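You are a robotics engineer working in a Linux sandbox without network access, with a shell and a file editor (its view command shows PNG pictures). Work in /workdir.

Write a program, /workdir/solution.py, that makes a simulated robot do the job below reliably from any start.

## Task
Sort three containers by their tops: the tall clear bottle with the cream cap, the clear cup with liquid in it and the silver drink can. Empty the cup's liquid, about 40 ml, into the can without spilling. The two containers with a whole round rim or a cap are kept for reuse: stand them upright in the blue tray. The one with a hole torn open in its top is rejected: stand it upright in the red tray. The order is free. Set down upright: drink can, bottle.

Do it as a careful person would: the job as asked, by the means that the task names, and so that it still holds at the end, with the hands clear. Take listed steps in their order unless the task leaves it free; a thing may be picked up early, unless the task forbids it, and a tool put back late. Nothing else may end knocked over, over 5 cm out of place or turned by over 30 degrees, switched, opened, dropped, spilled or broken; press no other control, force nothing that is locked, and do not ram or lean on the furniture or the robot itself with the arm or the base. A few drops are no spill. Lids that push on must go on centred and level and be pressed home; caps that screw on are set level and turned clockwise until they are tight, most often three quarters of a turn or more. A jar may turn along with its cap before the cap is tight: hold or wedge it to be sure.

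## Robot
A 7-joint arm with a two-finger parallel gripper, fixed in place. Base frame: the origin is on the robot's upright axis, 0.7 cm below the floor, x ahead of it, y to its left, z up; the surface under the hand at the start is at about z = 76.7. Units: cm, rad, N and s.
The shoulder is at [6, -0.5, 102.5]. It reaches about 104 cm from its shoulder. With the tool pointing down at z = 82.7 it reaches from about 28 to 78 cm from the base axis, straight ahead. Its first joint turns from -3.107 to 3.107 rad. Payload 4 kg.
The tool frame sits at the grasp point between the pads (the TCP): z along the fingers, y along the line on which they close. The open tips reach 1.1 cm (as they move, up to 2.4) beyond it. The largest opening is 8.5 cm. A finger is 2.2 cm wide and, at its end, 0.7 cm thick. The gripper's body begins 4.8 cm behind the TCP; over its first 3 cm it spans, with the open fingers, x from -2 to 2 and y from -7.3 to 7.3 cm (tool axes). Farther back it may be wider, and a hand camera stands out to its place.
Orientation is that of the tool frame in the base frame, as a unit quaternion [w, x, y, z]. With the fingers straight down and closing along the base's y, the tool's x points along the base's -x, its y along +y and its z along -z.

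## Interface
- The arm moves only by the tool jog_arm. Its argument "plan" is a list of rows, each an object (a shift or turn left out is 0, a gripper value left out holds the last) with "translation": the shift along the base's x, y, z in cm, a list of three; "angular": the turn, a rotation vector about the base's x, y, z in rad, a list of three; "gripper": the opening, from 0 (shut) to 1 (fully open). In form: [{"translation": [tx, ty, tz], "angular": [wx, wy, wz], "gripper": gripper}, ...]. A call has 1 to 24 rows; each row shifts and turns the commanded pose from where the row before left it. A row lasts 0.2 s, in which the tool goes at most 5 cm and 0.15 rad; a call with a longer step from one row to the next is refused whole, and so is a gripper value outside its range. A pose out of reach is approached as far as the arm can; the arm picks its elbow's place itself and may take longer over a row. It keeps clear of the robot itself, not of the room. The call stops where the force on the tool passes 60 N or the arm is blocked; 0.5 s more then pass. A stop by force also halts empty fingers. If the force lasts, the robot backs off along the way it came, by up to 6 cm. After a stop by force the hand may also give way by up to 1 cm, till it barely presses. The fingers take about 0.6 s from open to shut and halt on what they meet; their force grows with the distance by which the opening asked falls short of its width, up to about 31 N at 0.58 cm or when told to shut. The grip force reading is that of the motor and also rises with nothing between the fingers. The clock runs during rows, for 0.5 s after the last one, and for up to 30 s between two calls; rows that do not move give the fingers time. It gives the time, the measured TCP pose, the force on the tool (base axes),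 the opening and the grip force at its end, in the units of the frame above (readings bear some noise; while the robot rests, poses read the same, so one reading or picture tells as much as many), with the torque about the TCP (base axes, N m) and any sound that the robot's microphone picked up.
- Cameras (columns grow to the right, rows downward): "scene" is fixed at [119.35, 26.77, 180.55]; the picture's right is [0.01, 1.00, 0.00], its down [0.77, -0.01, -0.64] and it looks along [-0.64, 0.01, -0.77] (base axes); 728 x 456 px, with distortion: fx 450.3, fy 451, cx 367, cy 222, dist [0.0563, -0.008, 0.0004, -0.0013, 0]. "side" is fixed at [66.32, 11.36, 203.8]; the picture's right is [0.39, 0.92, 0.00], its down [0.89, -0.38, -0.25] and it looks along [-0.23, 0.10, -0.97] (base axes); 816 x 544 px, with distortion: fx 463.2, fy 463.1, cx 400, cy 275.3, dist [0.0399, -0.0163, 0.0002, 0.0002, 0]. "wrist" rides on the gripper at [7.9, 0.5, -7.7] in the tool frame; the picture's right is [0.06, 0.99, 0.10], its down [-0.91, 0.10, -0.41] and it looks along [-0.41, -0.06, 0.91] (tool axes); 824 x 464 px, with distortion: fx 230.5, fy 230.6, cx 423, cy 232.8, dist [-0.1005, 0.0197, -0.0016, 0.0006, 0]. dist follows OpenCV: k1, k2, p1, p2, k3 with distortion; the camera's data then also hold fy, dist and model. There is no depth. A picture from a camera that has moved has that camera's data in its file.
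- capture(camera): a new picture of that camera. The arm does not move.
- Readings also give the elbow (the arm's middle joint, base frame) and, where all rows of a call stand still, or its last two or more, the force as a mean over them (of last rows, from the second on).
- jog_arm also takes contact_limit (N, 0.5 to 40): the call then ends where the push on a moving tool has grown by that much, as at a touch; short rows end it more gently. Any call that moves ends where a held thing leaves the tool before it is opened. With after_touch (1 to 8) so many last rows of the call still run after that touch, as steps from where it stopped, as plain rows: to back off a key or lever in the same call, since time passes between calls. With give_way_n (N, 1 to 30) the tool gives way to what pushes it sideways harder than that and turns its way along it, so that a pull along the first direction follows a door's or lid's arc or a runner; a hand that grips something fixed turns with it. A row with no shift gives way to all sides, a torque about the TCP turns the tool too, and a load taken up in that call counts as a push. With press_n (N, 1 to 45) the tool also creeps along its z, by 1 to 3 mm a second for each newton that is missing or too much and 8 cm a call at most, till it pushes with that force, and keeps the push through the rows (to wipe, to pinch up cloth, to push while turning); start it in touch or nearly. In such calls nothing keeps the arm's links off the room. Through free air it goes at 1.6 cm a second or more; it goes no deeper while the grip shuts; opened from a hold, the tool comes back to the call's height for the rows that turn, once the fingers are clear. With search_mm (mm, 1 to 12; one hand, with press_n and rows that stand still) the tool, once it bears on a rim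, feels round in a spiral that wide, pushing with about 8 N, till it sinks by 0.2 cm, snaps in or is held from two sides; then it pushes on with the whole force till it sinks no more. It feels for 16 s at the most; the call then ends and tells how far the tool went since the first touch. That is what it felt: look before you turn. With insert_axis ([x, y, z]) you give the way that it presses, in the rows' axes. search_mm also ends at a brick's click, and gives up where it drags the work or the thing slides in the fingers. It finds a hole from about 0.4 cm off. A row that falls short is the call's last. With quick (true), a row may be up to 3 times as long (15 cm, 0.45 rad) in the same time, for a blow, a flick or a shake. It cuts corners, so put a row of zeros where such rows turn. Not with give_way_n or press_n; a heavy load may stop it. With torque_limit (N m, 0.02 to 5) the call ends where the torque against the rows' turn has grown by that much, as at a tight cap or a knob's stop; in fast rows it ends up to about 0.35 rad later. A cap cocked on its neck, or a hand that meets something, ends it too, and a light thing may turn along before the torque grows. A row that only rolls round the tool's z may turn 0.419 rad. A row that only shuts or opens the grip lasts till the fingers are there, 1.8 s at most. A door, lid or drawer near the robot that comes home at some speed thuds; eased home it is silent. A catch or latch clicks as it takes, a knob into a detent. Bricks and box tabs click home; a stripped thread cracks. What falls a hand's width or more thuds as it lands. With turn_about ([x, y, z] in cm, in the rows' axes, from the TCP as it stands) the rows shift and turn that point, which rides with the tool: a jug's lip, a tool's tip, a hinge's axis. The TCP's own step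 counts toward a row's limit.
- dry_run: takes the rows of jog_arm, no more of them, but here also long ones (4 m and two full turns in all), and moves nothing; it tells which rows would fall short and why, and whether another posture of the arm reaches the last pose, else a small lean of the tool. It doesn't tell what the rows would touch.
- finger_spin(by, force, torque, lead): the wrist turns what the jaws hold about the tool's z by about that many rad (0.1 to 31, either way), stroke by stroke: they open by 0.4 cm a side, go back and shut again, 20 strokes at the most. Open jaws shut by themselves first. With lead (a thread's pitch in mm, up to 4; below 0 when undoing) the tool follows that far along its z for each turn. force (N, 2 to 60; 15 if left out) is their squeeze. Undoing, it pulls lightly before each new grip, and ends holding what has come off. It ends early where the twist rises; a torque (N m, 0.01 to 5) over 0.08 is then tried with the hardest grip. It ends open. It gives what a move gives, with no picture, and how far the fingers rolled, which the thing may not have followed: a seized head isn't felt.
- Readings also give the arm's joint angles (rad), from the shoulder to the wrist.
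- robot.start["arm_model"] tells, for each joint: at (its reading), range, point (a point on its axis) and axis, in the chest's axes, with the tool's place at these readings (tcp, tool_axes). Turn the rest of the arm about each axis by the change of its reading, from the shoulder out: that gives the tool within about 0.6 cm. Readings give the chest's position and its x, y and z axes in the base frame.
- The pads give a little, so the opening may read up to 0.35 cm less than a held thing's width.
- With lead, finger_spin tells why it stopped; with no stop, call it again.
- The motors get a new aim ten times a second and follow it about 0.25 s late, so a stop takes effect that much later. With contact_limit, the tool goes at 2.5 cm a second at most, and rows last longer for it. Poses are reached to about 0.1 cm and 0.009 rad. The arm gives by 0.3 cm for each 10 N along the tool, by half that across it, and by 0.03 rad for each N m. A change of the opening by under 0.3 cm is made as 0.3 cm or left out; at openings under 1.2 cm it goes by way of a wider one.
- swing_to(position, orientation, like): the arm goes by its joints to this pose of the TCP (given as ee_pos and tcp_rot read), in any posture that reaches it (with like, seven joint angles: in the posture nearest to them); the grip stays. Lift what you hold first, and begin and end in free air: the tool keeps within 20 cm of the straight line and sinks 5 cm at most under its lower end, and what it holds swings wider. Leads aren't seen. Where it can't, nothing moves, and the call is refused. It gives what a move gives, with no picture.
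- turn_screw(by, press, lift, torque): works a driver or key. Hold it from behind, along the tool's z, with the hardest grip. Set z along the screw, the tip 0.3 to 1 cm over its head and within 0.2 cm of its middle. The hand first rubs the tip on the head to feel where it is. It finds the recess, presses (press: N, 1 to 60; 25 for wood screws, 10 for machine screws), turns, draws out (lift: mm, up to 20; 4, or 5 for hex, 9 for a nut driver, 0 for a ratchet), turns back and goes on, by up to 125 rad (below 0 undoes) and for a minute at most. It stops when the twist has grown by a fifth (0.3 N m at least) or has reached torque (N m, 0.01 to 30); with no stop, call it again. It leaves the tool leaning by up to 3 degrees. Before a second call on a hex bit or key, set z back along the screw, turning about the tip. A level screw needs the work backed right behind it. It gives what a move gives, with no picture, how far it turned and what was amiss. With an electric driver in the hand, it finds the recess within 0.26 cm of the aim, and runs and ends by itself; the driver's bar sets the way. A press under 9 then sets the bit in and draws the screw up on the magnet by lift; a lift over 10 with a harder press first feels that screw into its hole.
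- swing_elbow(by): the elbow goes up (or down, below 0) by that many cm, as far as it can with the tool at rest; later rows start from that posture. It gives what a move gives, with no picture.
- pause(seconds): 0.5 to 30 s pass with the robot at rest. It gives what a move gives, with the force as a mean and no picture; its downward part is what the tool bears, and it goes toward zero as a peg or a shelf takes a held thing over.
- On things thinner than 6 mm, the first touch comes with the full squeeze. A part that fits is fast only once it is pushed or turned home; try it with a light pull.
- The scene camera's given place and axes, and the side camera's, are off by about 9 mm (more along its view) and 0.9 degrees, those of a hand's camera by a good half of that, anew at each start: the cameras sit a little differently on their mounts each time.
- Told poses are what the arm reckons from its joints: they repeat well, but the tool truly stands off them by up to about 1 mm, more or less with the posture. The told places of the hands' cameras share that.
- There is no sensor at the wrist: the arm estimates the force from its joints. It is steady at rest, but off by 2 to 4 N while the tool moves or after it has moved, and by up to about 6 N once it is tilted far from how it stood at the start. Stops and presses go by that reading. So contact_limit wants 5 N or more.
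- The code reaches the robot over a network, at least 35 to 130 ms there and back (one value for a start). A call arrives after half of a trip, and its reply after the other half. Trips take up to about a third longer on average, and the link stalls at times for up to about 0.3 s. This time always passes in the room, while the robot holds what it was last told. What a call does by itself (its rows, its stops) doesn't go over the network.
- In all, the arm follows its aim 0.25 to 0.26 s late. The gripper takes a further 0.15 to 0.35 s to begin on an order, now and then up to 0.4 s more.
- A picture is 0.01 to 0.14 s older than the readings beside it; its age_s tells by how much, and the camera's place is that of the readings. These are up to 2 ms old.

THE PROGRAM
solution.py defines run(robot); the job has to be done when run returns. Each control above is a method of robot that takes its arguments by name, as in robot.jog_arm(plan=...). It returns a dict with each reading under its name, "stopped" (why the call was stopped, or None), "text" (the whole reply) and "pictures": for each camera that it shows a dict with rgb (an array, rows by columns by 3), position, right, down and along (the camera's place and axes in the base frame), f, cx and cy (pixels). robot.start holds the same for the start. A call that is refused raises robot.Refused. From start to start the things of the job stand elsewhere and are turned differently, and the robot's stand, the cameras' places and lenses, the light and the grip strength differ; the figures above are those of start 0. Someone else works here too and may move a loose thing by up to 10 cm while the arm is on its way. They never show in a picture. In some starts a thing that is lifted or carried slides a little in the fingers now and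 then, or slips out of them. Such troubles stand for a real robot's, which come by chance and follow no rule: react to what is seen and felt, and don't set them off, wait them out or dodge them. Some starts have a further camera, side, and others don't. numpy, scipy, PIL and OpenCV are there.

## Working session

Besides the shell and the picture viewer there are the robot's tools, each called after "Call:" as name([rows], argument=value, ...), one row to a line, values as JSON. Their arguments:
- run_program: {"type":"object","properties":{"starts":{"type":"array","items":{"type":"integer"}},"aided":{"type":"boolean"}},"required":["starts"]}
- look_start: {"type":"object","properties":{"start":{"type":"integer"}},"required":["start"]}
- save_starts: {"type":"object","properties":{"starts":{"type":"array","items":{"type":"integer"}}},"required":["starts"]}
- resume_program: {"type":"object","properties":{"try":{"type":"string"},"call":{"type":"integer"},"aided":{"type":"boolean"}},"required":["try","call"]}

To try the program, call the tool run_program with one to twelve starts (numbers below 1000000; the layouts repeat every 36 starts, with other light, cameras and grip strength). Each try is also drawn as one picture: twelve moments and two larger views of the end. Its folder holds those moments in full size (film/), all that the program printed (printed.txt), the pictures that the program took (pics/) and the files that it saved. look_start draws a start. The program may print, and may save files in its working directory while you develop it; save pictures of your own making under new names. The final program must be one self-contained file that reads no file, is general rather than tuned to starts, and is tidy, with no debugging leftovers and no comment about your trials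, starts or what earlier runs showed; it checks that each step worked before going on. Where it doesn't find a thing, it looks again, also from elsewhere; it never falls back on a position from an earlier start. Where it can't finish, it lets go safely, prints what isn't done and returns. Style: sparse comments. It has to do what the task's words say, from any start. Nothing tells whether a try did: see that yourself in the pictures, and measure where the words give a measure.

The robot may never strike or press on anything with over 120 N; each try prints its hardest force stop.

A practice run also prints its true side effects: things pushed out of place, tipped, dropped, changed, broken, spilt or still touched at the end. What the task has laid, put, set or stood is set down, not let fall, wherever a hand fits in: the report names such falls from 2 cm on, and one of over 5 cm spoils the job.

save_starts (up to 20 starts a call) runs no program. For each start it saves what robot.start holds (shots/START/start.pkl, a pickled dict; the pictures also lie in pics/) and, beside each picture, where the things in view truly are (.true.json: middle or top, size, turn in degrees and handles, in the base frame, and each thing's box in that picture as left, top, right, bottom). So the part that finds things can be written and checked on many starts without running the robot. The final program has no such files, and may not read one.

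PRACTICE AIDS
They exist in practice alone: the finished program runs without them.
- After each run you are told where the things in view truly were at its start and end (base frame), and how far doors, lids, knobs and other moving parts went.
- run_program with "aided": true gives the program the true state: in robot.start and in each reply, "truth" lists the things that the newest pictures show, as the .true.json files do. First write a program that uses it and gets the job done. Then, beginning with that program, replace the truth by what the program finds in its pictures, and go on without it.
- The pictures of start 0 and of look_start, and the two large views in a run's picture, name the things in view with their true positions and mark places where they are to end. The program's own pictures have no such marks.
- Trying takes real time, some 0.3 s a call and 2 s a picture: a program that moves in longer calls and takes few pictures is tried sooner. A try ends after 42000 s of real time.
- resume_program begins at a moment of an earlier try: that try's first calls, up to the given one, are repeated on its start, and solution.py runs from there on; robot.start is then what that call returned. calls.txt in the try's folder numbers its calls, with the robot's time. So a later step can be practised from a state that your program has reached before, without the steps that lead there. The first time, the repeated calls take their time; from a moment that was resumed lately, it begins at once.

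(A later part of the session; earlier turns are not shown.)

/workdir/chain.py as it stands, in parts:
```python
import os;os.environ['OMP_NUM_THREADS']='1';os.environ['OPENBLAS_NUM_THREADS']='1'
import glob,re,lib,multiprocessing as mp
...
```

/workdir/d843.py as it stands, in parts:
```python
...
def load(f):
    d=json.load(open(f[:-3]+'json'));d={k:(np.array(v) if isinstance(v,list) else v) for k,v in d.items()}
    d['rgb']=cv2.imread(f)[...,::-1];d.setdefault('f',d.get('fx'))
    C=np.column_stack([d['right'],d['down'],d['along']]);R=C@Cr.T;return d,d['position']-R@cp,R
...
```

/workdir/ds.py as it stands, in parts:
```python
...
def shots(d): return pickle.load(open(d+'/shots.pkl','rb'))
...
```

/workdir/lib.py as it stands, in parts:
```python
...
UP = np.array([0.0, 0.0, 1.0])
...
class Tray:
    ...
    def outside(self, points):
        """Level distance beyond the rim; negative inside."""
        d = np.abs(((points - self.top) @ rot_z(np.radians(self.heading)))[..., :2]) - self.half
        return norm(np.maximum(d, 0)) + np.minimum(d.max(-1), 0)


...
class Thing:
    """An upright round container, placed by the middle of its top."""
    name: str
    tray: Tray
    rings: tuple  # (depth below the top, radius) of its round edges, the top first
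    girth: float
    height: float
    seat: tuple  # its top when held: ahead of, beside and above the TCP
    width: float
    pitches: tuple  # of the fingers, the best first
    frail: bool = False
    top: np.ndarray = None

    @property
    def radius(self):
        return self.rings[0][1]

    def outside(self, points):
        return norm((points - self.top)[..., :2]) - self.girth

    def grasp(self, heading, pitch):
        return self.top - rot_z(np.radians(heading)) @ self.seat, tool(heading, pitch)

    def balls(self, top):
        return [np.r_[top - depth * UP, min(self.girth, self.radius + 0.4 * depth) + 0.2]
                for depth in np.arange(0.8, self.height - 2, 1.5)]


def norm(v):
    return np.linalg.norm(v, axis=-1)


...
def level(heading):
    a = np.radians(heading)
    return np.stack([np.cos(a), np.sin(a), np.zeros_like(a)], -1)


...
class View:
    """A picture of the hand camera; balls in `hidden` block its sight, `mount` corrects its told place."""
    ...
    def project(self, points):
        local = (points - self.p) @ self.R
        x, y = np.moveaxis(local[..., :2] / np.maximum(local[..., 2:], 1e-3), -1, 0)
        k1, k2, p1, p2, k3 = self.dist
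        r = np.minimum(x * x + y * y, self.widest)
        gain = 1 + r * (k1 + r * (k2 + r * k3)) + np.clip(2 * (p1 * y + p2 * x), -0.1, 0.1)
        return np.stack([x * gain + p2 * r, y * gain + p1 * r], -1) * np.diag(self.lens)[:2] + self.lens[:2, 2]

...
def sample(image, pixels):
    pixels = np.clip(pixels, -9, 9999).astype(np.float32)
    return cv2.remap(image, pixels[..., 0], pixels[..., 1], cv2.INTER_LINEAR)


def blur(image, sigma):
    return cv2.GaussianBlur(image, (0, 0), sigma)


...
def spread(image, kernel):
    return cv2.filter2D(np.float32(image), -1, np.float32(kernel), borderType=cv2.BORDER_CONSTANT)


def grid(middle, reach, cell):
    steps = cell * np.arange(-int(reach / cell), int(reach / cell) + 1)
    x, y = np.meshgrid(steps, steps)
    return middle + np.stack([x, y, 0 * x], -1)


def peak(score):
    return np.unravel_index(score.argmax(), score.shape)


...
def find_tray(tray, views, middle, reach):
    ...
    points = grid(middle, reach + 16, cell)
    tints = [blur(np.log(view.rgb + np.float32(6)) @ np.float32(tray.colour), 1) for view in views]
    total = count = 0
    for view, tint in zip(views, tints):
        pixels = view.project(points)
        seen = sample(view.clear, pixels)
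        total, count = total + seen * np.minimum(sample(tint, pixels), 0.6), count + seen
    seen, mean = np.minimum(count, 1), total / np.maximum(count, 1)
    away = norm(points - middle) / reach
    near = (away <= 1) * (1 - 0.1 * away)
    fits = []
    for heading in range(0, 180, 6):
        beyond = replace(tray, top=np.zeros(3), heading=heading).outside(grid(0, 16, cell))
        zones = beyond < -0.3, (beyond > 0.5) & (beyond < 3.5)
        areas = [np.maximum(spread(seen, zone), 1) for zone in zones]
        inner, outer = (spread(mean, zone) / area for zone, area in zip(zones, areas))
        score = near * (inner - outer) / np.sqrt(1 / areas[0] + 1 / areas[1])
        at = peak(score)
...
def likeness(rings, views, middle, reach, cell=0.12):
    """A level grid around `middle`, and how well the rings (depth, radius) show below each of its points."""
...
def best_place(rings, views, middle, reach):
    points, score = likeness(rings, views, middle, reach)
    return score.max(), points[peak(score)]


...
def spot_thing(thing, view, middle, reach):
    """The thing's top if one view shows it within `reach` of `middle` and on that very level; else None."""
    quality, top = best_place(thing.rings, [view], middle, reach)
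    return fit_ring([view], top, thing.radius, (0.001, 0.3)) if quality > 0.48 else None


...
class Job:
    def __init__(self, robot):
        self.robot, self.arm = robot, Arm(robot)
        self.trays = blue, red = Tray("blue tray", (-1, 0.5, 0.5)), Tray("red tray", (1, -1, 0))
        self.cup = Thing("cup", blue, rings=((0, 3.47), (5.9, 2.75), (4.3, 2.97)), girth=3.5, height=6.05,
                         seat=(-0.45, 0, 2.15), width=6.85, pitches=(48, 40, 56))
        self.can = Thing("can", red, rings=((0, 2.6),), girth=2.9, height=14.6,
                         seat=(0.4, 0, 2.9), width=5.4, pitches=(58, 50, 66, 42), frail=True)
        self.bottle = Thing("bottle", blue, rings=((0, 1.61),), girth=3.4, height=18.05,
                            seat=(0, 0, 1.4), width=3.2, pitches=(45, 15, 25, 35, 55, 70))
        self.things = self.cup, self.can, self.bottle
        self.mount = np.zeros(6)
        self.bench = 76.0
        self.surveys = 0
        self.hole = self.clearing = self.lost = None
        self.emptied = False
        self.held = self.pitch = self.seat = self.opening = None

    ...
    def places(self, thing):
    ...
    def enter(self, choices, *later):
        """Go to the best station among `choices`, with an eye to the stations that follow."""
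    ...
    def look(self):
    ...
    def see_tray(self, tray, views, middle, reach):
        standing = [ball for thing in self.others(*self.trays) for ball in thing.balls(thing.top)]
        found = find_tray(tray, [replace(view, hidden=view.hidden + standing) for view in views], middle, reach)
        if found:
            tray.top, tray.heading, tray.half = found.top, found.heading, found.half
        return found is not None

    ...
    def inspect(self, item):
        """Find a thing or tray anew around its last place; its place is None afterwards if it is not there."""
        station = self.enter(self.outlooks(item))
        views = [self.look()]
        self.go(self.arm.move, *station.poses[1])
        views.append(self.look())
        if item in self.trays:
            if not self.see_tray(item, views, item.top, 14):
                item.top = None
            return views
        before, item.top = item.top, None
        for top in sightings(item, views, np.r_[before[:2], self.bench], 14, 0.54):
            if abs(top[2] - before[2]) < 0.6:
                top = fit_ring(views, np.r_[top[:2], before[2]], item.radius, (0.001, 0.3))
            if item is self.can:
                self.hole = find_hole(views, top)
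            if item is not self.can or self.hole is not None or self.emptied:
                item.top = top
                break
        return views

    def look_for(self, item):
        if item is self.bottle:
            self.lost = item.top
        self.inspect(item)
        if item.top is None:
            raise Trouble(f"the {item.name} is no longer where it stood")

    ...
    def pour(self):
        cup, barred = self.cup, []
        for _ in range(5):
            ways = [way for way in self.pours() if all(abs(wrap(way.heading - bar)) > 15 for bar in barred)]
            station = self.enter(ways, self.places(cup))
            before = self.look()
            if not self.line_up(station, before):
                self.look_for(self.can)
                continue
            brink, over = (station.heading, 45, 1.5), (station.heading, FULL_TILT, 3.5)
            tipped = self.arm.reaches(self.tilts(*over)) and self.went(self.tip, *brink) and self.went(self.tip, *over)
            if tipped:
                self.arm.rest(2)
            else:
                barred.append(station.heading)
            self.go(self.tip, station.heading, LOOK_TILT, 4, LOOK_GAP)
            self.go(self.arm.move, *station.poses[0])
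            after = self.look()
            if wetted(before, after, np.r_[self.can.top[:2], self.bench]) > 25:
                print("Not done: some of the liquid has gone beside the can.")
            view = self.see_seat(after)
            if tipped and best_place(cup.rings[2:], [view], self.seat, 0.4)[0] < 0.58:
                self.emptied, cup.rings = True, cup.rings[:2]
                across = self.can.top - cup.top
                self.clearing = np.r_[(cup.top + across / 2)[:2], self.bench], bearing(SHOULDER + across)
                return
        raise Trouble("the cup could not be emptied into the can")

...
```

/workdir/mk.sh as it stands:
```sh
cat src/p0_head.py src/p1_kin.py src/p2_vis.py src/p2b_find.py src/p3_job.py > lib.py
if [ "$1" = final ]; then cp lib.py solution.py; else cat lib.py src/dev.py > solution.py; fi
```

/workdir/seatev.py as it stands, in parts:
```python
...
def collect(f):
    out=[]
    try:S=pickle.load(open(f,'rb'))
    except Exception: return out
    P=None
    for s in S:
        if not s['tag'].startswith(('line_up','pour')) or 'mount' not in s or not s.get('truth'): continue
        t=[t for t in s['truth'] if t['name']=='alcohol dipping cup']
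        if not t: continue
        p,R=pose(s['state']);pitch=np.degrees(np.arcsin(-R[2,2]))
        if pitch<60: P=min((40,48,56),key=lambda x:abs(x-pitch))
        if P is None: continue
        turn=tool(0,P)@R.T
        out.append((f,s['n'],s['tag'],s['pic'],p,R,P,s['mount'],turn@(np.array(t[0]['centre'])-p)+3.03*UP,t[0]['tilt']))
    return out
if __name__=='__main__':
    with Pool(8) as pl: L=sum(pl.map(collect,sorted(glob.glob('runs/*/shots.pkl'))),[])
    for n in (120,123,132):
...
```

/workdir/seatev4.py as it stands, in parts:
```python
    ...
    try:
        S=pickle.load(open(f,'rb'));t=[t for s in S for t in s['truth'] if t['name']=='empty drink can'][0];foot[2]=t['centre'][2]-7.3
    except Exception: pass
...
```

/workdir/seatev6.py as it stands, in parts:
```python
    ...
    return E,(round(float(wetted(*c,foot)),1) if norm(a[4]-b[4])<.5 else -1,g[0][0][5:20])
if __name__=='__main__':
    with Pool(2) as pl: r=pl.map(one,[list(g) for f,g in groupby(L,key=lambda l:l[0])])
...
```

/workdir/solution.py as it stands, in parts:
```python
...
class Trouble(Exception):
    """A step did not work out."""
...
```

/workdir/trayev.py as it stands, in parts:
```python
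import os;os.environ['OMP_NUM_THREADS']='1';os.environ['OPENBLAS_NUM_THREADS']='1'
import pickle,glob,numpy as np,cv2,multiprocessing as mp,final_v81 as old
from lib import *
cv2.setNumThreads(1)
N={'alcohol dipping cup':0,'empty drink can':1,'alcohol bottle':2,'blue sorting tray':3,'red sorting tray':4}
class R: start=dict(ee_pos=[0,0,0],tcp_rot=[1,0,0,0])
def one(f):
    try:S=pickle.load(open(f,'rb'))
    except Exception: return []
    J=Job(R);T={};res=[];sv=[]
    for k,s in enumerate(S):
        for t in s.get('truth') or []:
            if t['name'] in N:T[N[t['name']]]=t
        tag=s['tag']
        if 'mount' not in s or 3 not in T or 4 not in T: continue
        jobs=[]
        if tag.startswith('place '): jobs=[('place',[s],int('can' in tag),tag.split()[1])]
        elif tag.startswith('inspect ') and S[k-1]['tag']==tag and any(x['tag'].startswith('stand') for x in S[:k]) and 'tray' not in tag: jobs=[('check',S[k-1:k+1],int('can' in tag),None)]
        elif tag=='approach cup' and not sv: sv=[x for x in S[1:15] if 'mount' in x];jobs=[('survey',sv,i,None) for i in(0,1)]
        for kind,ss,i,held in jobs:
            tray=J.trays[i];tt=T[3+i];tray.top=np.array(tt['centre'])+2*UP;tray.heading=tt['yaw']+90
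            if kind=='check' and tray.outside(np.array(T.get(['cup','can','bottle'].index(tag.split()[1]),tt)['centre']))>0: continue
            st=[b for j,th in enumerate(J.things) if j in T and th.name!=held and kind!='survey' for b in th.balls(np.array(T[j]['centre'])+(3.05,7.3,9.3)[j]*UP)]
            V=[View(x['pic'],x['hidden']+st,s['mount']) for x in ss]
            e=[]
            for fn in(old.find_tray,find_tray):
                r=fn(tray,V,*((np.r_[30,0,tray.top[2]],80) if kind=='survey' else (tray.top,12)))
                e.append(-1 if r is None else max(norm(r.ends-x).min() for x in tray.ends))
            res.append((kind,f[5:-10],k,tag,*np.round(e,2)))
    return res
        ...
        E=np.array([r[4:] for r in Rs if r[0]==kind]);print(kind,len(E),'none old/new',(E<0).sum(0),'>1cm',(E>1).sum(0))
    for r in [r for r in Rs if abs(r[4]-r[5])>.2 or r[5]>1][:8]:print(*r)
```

View /workdir/stop.png

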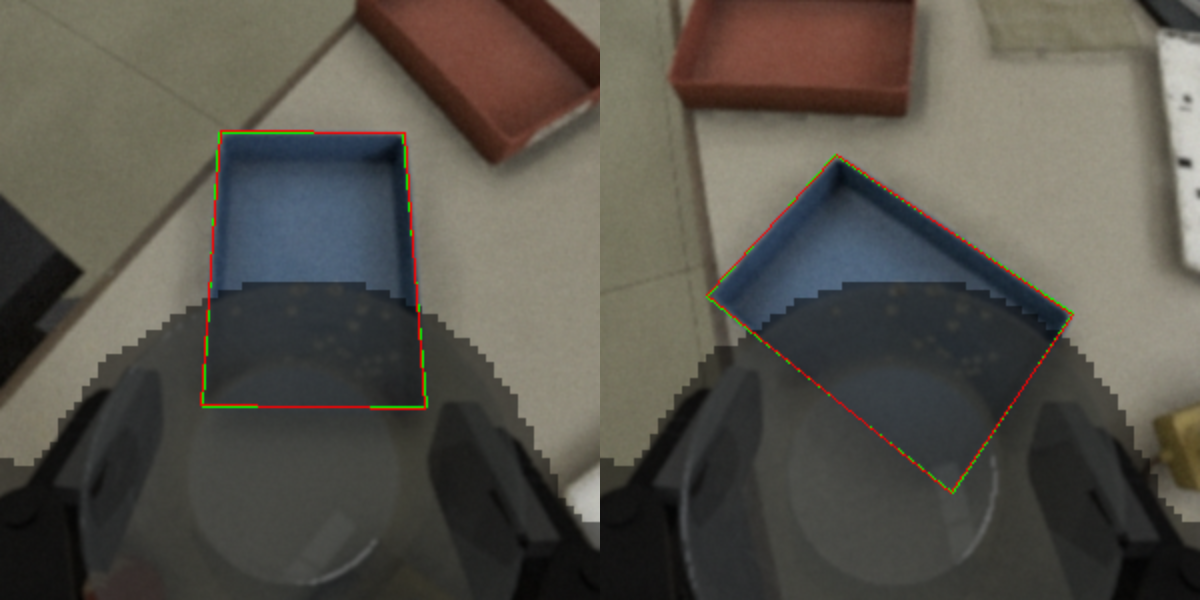

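```bash
cd /workdir && cat > trayev2.py <<'E'
import os;os.environ['OMP_NUM_THREADS']='1';os.environ['OPENBLAS_NUM_THREADS']='1'
import pickle,glob,numpy as np,cv2,multiprocessing as mp
from lib import *
cv2.setNumThreads(1)
N={'alcohol dipping cup':0,'empty drink can':1,'alcohol bottle':2,'blue sorting tray':3,'red sorting tray':4}
class R: start=dict(ee_pos=[0,0,0],tcp_rot=[1,0,0,0])
def margins(tray,views,middle,reach):
    cell=.5;points=grid(middle,reach+16,cell);total=count=0
    for view in views:
        tint=blur(np.log(view.rgb+np.float32(6))@np.float32(tray.colour),1);px=view.project(points);seen=sample(view.clear,px)
        total,count=total+seen*np.minimum(sample(tint,px),.6),count+seen
    seen,mean=np.minimum(count,1),total/np.maximum(count,1)
    away=norm(points-middle)/reach;near=(away<=1)*(1-.1*away)
    means=[mean]+[seen*np.maximum(mean,np.percentile(mean[seen>0],q)) for q in(50,70)]
    right=np.zeros(3);wrong=np.zeros(3);d=norm(points-tray.top);con=np.zeros(3)
    for heading in range(0,180,6):
        beyond=replace(tray,top=np.zeros(3),heading=heading).outside(grid(0,16,cell))
        zones=beyond<-.3,(beyond>.5)&(beyond<3.5)
        areas=[np.maximum(spread(seen,z),1) for z in zones];dh=abs((heading-tray.heading+90)%180-90)
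        for k,m in enumerate(means):
            inner,outer=(spread(m,z)/a for z,a in zip(zones,areas))
            score=near*(inner-outer)/np.sqrt(1/areas[0]+1/areas[1])
            if dh<8:
                at=peak(score*(d<1.8))
                if score[at]>right[k]: right[k]=score[at];con[k]=(inner-outer)[at]
            wrong[k]=max(wrong[k],score[(d>4)|(dh>30)].max())
    return np.r_[right/wrong,con]
def one(f):
    try:S=pickle.load(open(f,'rb'))
    except Exception: return []
    J=Job(R);T={};res=[];sv=[]
    for k,s in enumerate(S):
        for t in s.get('truth') or []:
            if t['name'] in N:T[N[t['name']]]=t
        tag=s['tag']
        if 'mount' not in s or 3 not in T or 4 not in T: continue
        jobs=[]
        if tag.startswith('place '): jobs=[('place',[s],int('can' in tag),tag.split()[1])]
        elif tag=='approach cup' and not sv: sv=[x for x in S[1:15] if 'mount' in x];jobs=[('survey',sv,i,None) for i in(0,1)]
        for kind,ss,i,held in jobs:
            tray=J.trays[i];tt=T[3+i];tray.top=np.array(tt['centre'])+2*UP;tray.heading=tt['yaw']+90
            st=[b for j,th in enumerate(J.things) if j in T and th.name!=held and kind!='survey' for b in th.balls(np.array(T[j]['centre'])+(3.05,7.3,9.3)[j]*UP)]
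            V=[View(x['pic'],x['hidden']+st,s['mount']) for x in ss]
            res.append((kind+str(i),f[5:-10],k,tag,margins(tray,V,*((np.r_[30,0,tray.top[2]],80) if kind=='survey' else (tray.top,12)))))
    return res
if __name__=='__main__':
    with mp.Pool(2) as p: Rs=sum(p.map(one,sorted(glob.glob('runs/*/shots.pkl')),1),[])
    pickle.dump(Rs,open('traymargins.pkl','wb'))
    for kind in('survey0','survey1','place0','place1'):
        E=np.array([r[4] for r in Rs if r[0]==kind]);print(kind,len(E));print(np.round(np.percentile(E,[0,3,10,50],axis=0),2))
E
time python3 trayev2.py
```

```text
survey0 110
[[1.11 1.31 1.32 0.34 0.31 0.3 ]
 [1.12 1.32 1.33 0.36 0.35 0.34]
 [1.23 1.33 1.33 0.38 0.36 0.35]
 [1.33 1.36 1.38 0.42 0.4  0.39]]
survey1 110
[[1.12 1.12 1.13 0.31 0.31 0.31]
 [1.18 1.2  1.2  0.31 0.31 0.31]
 [1.18 1.24 1.25 0.32 0.32 0.32]
 [1.29 1.32 1.32 0.38 0.38 0.38]]
place0 245
[[0.04 0.11 0.   0.08 0.07 0.  ]
 [0.12 0.44 0.5  0.18 0.21 0.21]
 [1.03 1.19 1.2  0.38 0.38 0.35]
 [1.28 1.33 1.33 0.44 0.43 0.4 ]]
place1 88
[[1.28 1.28 1.29 0.34 0.32 0.31]
 [1.35 1.36 1.35 0.34 0.33 0.32]
 [1.37 1.4  1.41 0.35 0.34 0.33]
 [1.44 1.45 1.45 0.42 0.4  0.39]]
real	6m11.538s
user	11m57.590s
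sys	0m7.402s
```

```bash
cd /workdir && cat > cupev.py <<'E'
from trayev2 import *
def one(f):
    try:S=pickle.load(open(f,'rb'))
    except Exception: return []
    J=Job(R);T={};res=[];empty=False;rng=np.random.default_rng(1)
    for k,s in enumerate(S):
        for t in s.get('truth') or []:
            if t['name'] in N:T[N[t['name']]]=t
        tag=s['tag']
        if tag.startswith('place cup'): empty=True
        if 'mount' not in s or 0 not in T or not tag.endswith(' cup'): continue
        rings=J.cup.rings[:2] if empty else J.cup.rings;top=np.array(T[0]['centre'])+3.05*UP
        V=lambda x:View(x['pic'],x['hidden'],s['mount'])
        kind=tag.split()[0]+('E' if empty else 'F')
        if tag.startswith(('approach','stand')):
            v=[V(s)];q=best_place(rings,v,top,1.2)[0]
            w=max(best_place(J.cup.rings[:2],v,top+rng.uniform(3,10)*level(a),1.2)[0] for a in range(0,360,60))
            res.append((kind,f[5:-10],q,w))
        elif tag.startswith('inspect') and S[k-1]['tag']==tag and (S[k-2]['tag']!=tag or S[k-3]['tag']==tag):
            v=[V(S[k-1]),V(s)];q=max(best_place(rings,v,top+z*UP,1)[0] for z in(-.3,0,.3));w=0
            for z in(0,1):
                p,sc=likeness(J.cup.rings[:2],v,top+z*UP,30,.16);w=max(w,sc[norm(p-top)>4].max())
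            res.append((kind,f[5:-10],q,w))
    return res
if __name__=='__main__':
    with mp.Pool(2) as p: Rs=sum(p.map(one,sorted(glob.glob('runs/*/shots.pkl')),1),[])
    for kind in sorted({r[0] for r in Rs}):
        E=np.array([r[2:] for r in Rs if r[0]==kind]);print(kind,len(E),'true',np.round(np.percentile(E[:,0],[0,3,10,50]),2),'false',np.round(np.percentile(E[:,1],[50,90,97,100]),2))
    print([(r[0],round(float(r[2]),2),round(float(r[3]),2)) for r in Rs if r[1].startswith('092')])
E
time python3 cupev.py
```

```text
approachE 1 true [0.46 0.46 0.46 0.46] false [0.09 0.09 0.09 0.09]
approachF 224 true [0.51 0.53 0.57 0.65] false [0.14 0.2  0.22 0.36]
inspectE 70 true [0.48 0.51 0.75 0.79] false [0.34 0.38 0.41 0.42]
inspectF 112 true [0.65 0.66 0.69 0.73] false [0.32 0.36 0.41 0.48]
standE 101 true [0.55 0.64 0.66 0.7 ] false [0.16 0.2  0.22 0.25]
[('inspectF', 0.65, 0.32), ('approachF', 0.51, 0.08), ('approachF', 0.59, 0.11), ('approachE', 0.46, 0.09), ('inspectE', 0.48, 0.32), ('inspectE', 0.49, 0.33), ('inspectE', 0.48, 0.32)]
real	1m17.916s
user	2m21.690s
sys	0m7.347s
```

```bash
cd /workdir && python3 - <<'E'
import pickle,numpy as np
for r in pickle.load(open('traymargins.pkl','rb')):
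    if r[4][1]<1.15 or r[1].startswith('092') and 'cup' in r[3]: print(r[:4],np.round(r[4][[0,1,4]],2))
E
python3 - <<'E'
def edit(f,*pairs):
    s=open(f).read()
    for a,b in pairs:
        assert s.count(a)==1,a
        s=s.replace(a,b)
    open(f,'w').write(s)
edit('/workdir/src/p0_head.py',('''    frail: bool = False
''','''    least: tuple = (0.48, 0.54)  # how well its rings must show in one view, and in two
    frail: bool = False
'''))
edit('/workdir/src/p2b_find.py',
('''    away = norm(points - middle) / reach
''','''    mean = seen * np.maximum(mean, np.median(mean[seen == seen.max()]))  # opposite colours count as background
    away = norm(points - middle) / reach
'''),
("if quality > 0.48 else None","if quality > thing.least[0] else None"))
edit('/workdir/src/p3_job.py',
("pitches=(48, 40, 56))","pitches=(48, 40, 56), least=(0.42, 0.54))"),
("self.bench], 14, 0.54)","self.bench], 14, item.least[1])"),
("self.emptied, cup.rings = True, cup.rings[:2]","self.emptied, cup.rings, cup.least = True, cup.rings[:2], (0.37, 0.43)"),
('''        for _ in range(5):
            before = tray.ends
            station = self.enter(self.places(thing))
            if not self.see_tray(tray, [self.look()], tray.top, 12):
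                self.look_for(tray)
                station = self.enter(self.places(thing))
            elif max(norm(tray.ends - end).min() for end in before) > 0.9:
                continue
''','''        for count in range(5):
            before = tray.ends
            station = self.enter(self.places(thing))
            seen = self.see_tray(tray, [self.look()], tray.top, 12)
            moved = max(norm(tray.ends - end).min() for end in before) > 0.9
            if moved and count < 2:
                continue
            if moved or not seen:
                self.look_for(tray)
                station = self.enter(self.places(thing))
'''))
E
sh mk.sh final; awk 'length>120' lib.py | wc -l; sed -i 's/final_v81/final_v90/; s/ if f\[5:8\]<.040.\]/]/; s/\[:8\]:print/[:20]:print/' trayev.py; timeout 570 python3 trayev.py
```

```text
('survey1', '022_start34', 22, 'approach cup') [1.12 1.12 0.35]
('place0', '042_start738496', 24, 'place bottle') [1.13 1.13 0.59]
('place0', '050_start13', 38, 'place bottle') [0.12 0.12 0.07]
('place0', '050_start6', 51, 'place bottle') [0.09 0.43 0.21]
('place0', '050_start6', 72, 'place bottle') [1.04 1.04 0.37]
('place0', '050_start6', 101, 'place bottle') [0.1  0.47 0.21]
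('place0', '050_start6', 120, 'place bottle') [0.1  0.43 0.21]
('place0', '051_start1', 42, 'place bottle') [0.06 0.15 0.07]
('place0', '051_start13', 101, 'place bottle') [0.97 1.03 0.37]
('place0', '051_start28', 57, 'place bottle') [0.04 0.13 0.08]
('place0', '051_start28', 60, 'place bottle') [0.11 0.22 0.14]
('place0', '054_start10', 28, 'place bottle') [0.22 1.04 0.14]
('place0', '054_start11', 28, 'place bottle') [0.08 0.11 0.09]
('place0', '054_start13', 28, 'place bottle') [0.81 1.04 0.44]
('place0', '054_start13', 31, 'place bottle') [0.84 1.04 0.45]
('place0', '054_start22', 28, 'place bottle') [0.42 0.59 0.21]
('place0', '054_start22', 37, 'place bottle') [1.12 1.13 0.43]
('place0', '054_start32', 28, 'place bottle') [0.08 0.2  0.09]
('place0', '055_start13', 28, 'place bottle') [0.91 1.04 0.47]
('place0', '055_start20', 28, 'place bottle') [1.06 1.08 0.36]
('place0', '055_start24', 28, 'place bottle') [0.8  1.06 0.34]
('survey0', '092_start195655', 22, 'approach cup') [1.34 1.36 0.38]
('survey1', '092_start195655', 22, 'approach cup') [1.22 1.24 0.36]
('place0', '092_start195655', 27, 'place cup') [1.   1.2  0.41]
('place0', '092_start195655', 28, 'place cup') [1.13 1.23 0.42]
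('place0', '092_start195655', 29, 'place cup') [1.   1.2  0.41]
('place0', '092_start195655', 30, 'place cup') [1.13 1.23 0.42]
('place0', '092_start195655', 31, 'place cup') [1.  1.2 0.4]
0
```

```bash
cd /workdir && pgrep -fc "python3 trayev" ; sed -e "s/elif tag=='approach cup' and not sv:/elif tag=='approach cup' and not sv and f[5:8]>='084':/" trayev.py > trayev3.py && time python3 trayev3.py
```

```text
0
survey 26 none old/new [0 0] >1cm [0 0]
place 333 none old/new [32 32] >1cm [1 0]
check 207 none old/new [5 5] >1cm [0 0]
place 092_start195655 29 place cup 15.87 0.2
real	3m7.089s
user	5m53.146s
sys	0m5.986s
```

```bash
cd /workdir && sh mk.sh final && cp solution.py final_v93.py && rm -rf src_bak93 && cp -r src src_bak93 && sh mk.sh && cat >> solution.py <<'E'

_place=Job.place;_once=[]
def _pl(s,thing):
    if thing is s.cup and not _once:
        _once.append(1);raise Trouble("test: put back")
    return _place(s,thing)
Job.place=_pl
E
```

```text
(no output)
```

Call:
run_program(starts=[195655], aided=true)

```text
start 195655: the program ran to its end; ended at 689 s after 387 calls; force stops 0; side effects: none; picture: runs/093_start195655/film.png
truly, at the start (base frame, cm): alcohol dipping cup middle [46.1, -3.0, 79.5], turned -95.0 degrees; empty drink can middle [40.4, 6.9, 83.8], turned -3.0 degrees; blue sorting tray middle [35.6, 33.0, 78.5], turned -142.0 degrees; red sorting tray middle [34.1, 60.3, 78.5], turned 71.0 degrees; alcohol bottle middle [86.2, 19.4, 86.1], turned -155.0 degrees
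truly, at the end (base frame, cm): alcohol dipping cup middle [38.3, 29.5, 79.9], turned -76.0 degrees; empty drink can middle [33.9, 60.6, 84.2], turned 41.0 degrees; blue sorting tray middle [35.6, 33.0, 78.5], turned -142.0 degrees; red sorting tray middle [34.1, 60.3, 78.5], turned 71.0 degrees; alcohol bottle middle [32.8, 36.5, 85.3], turned -94.0 degrees; bottle cap middle [32.8, 36.5, 93.5], turned -94.0 degrees; grey heating plate plug middle [54.8, 18.4, 79.6], turned 1.0 degrees; power strip switch middle [58.9, 18.5, 79.4], turned to -11.0 degrees (shut -11.0, open 11.0); grey USB plug middle [62.6, 18.6, 83.8], turned 1.0 degrees; white phone charger middle [62.6, 18.6, 80.7], turned 1.0 degrees; yellow power strip middle [60.4, 18.5, 77.9], turned 1.0 degrees; white charging lead middle [61.7, 9.8, 80.6]; black iron plug middle [66.2, 18.7, 79.6], turned 1.0 degrees
truly, parts that move: heating plate switch turns from -11 (shut) to 11 (open) degrees: -11 at the start, -11 to -11 on the way, -11 at the end; power strip switch turns from -11 (shut) to 11 (open) degrees: -11 at the start, -11 to -11 on the way, -11 at the end; pliers handle turns from 0 (shut) to 32 (open) degrees: 0 at the start, 0 to 0 on the way, 0 at the end; tweezer leaf turns from 0 (shut) to 4 (open) degrees: -0 at the start, -0 to -0 on the way, -0 at the end; soldering iron switch turns from -11 (shut) to 11 (open) degrees: -11 at the start, -11 to -11 on the way, -11 at the end; parts scale tare button slides from 0 (shut) to 2 (open) mm: -0 at the start, -0 to -0 on the way, -0 at the end
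Trouble: test: put back.
```

```bash
cd /workdir && sh mk.sh final && cmp solution.py final_v93.py && grep "find_tray\|best_place\|inspect \[" runs/093_start195655/log.txt | cut -c1-130 | sed -n 8,22p
```

```text
   # best_place [] -> [0.5, [46.2, -3.0, 82.56]]
   # best_place [] -> [0.59, [46.13, -3.01, 82.56]]
   # best_place [] -> [0.59, [40.57, 6.82, 91.13]]
   # best_place [] -> [0.74, [40.29, 7.22, 91.13]]
   # best_place [] -> [0.47, [0.1, -0.27, 2.17]]
   # best_place [] -> [0.47, [46.34, -2.89, 82.56]]
   # best_place [] -> [0.54, [46.27, -3.0, 82.56]]
   # find_tray ['blue tray[35.52, 33.14, 80.38] h129'] -> blue tray[35.58, 33.06, 80.38] h128
   # best_place [] -> [0.69, [38.27, 29.54, 82.88]]
   # best_place [] -> [0.65, [40.22, 7.39, 91.13]]
   # best_place [] -> [0.74, [40.53, 7.16, 91.13]]
   # find_tray ['red tray[33.82, 60.47, 80.48] h161'] -> red tray[33.85, 60.38, 80.48] h162
   # best_place [] -> [0.79, [33.82, 60.59, 91.53]]
   # best_place [] -> [0.81, [86.2, 19.6, 95.67]]
   # best_place [] -> [0.81, [86.16, 19.56, 95.67]]
```

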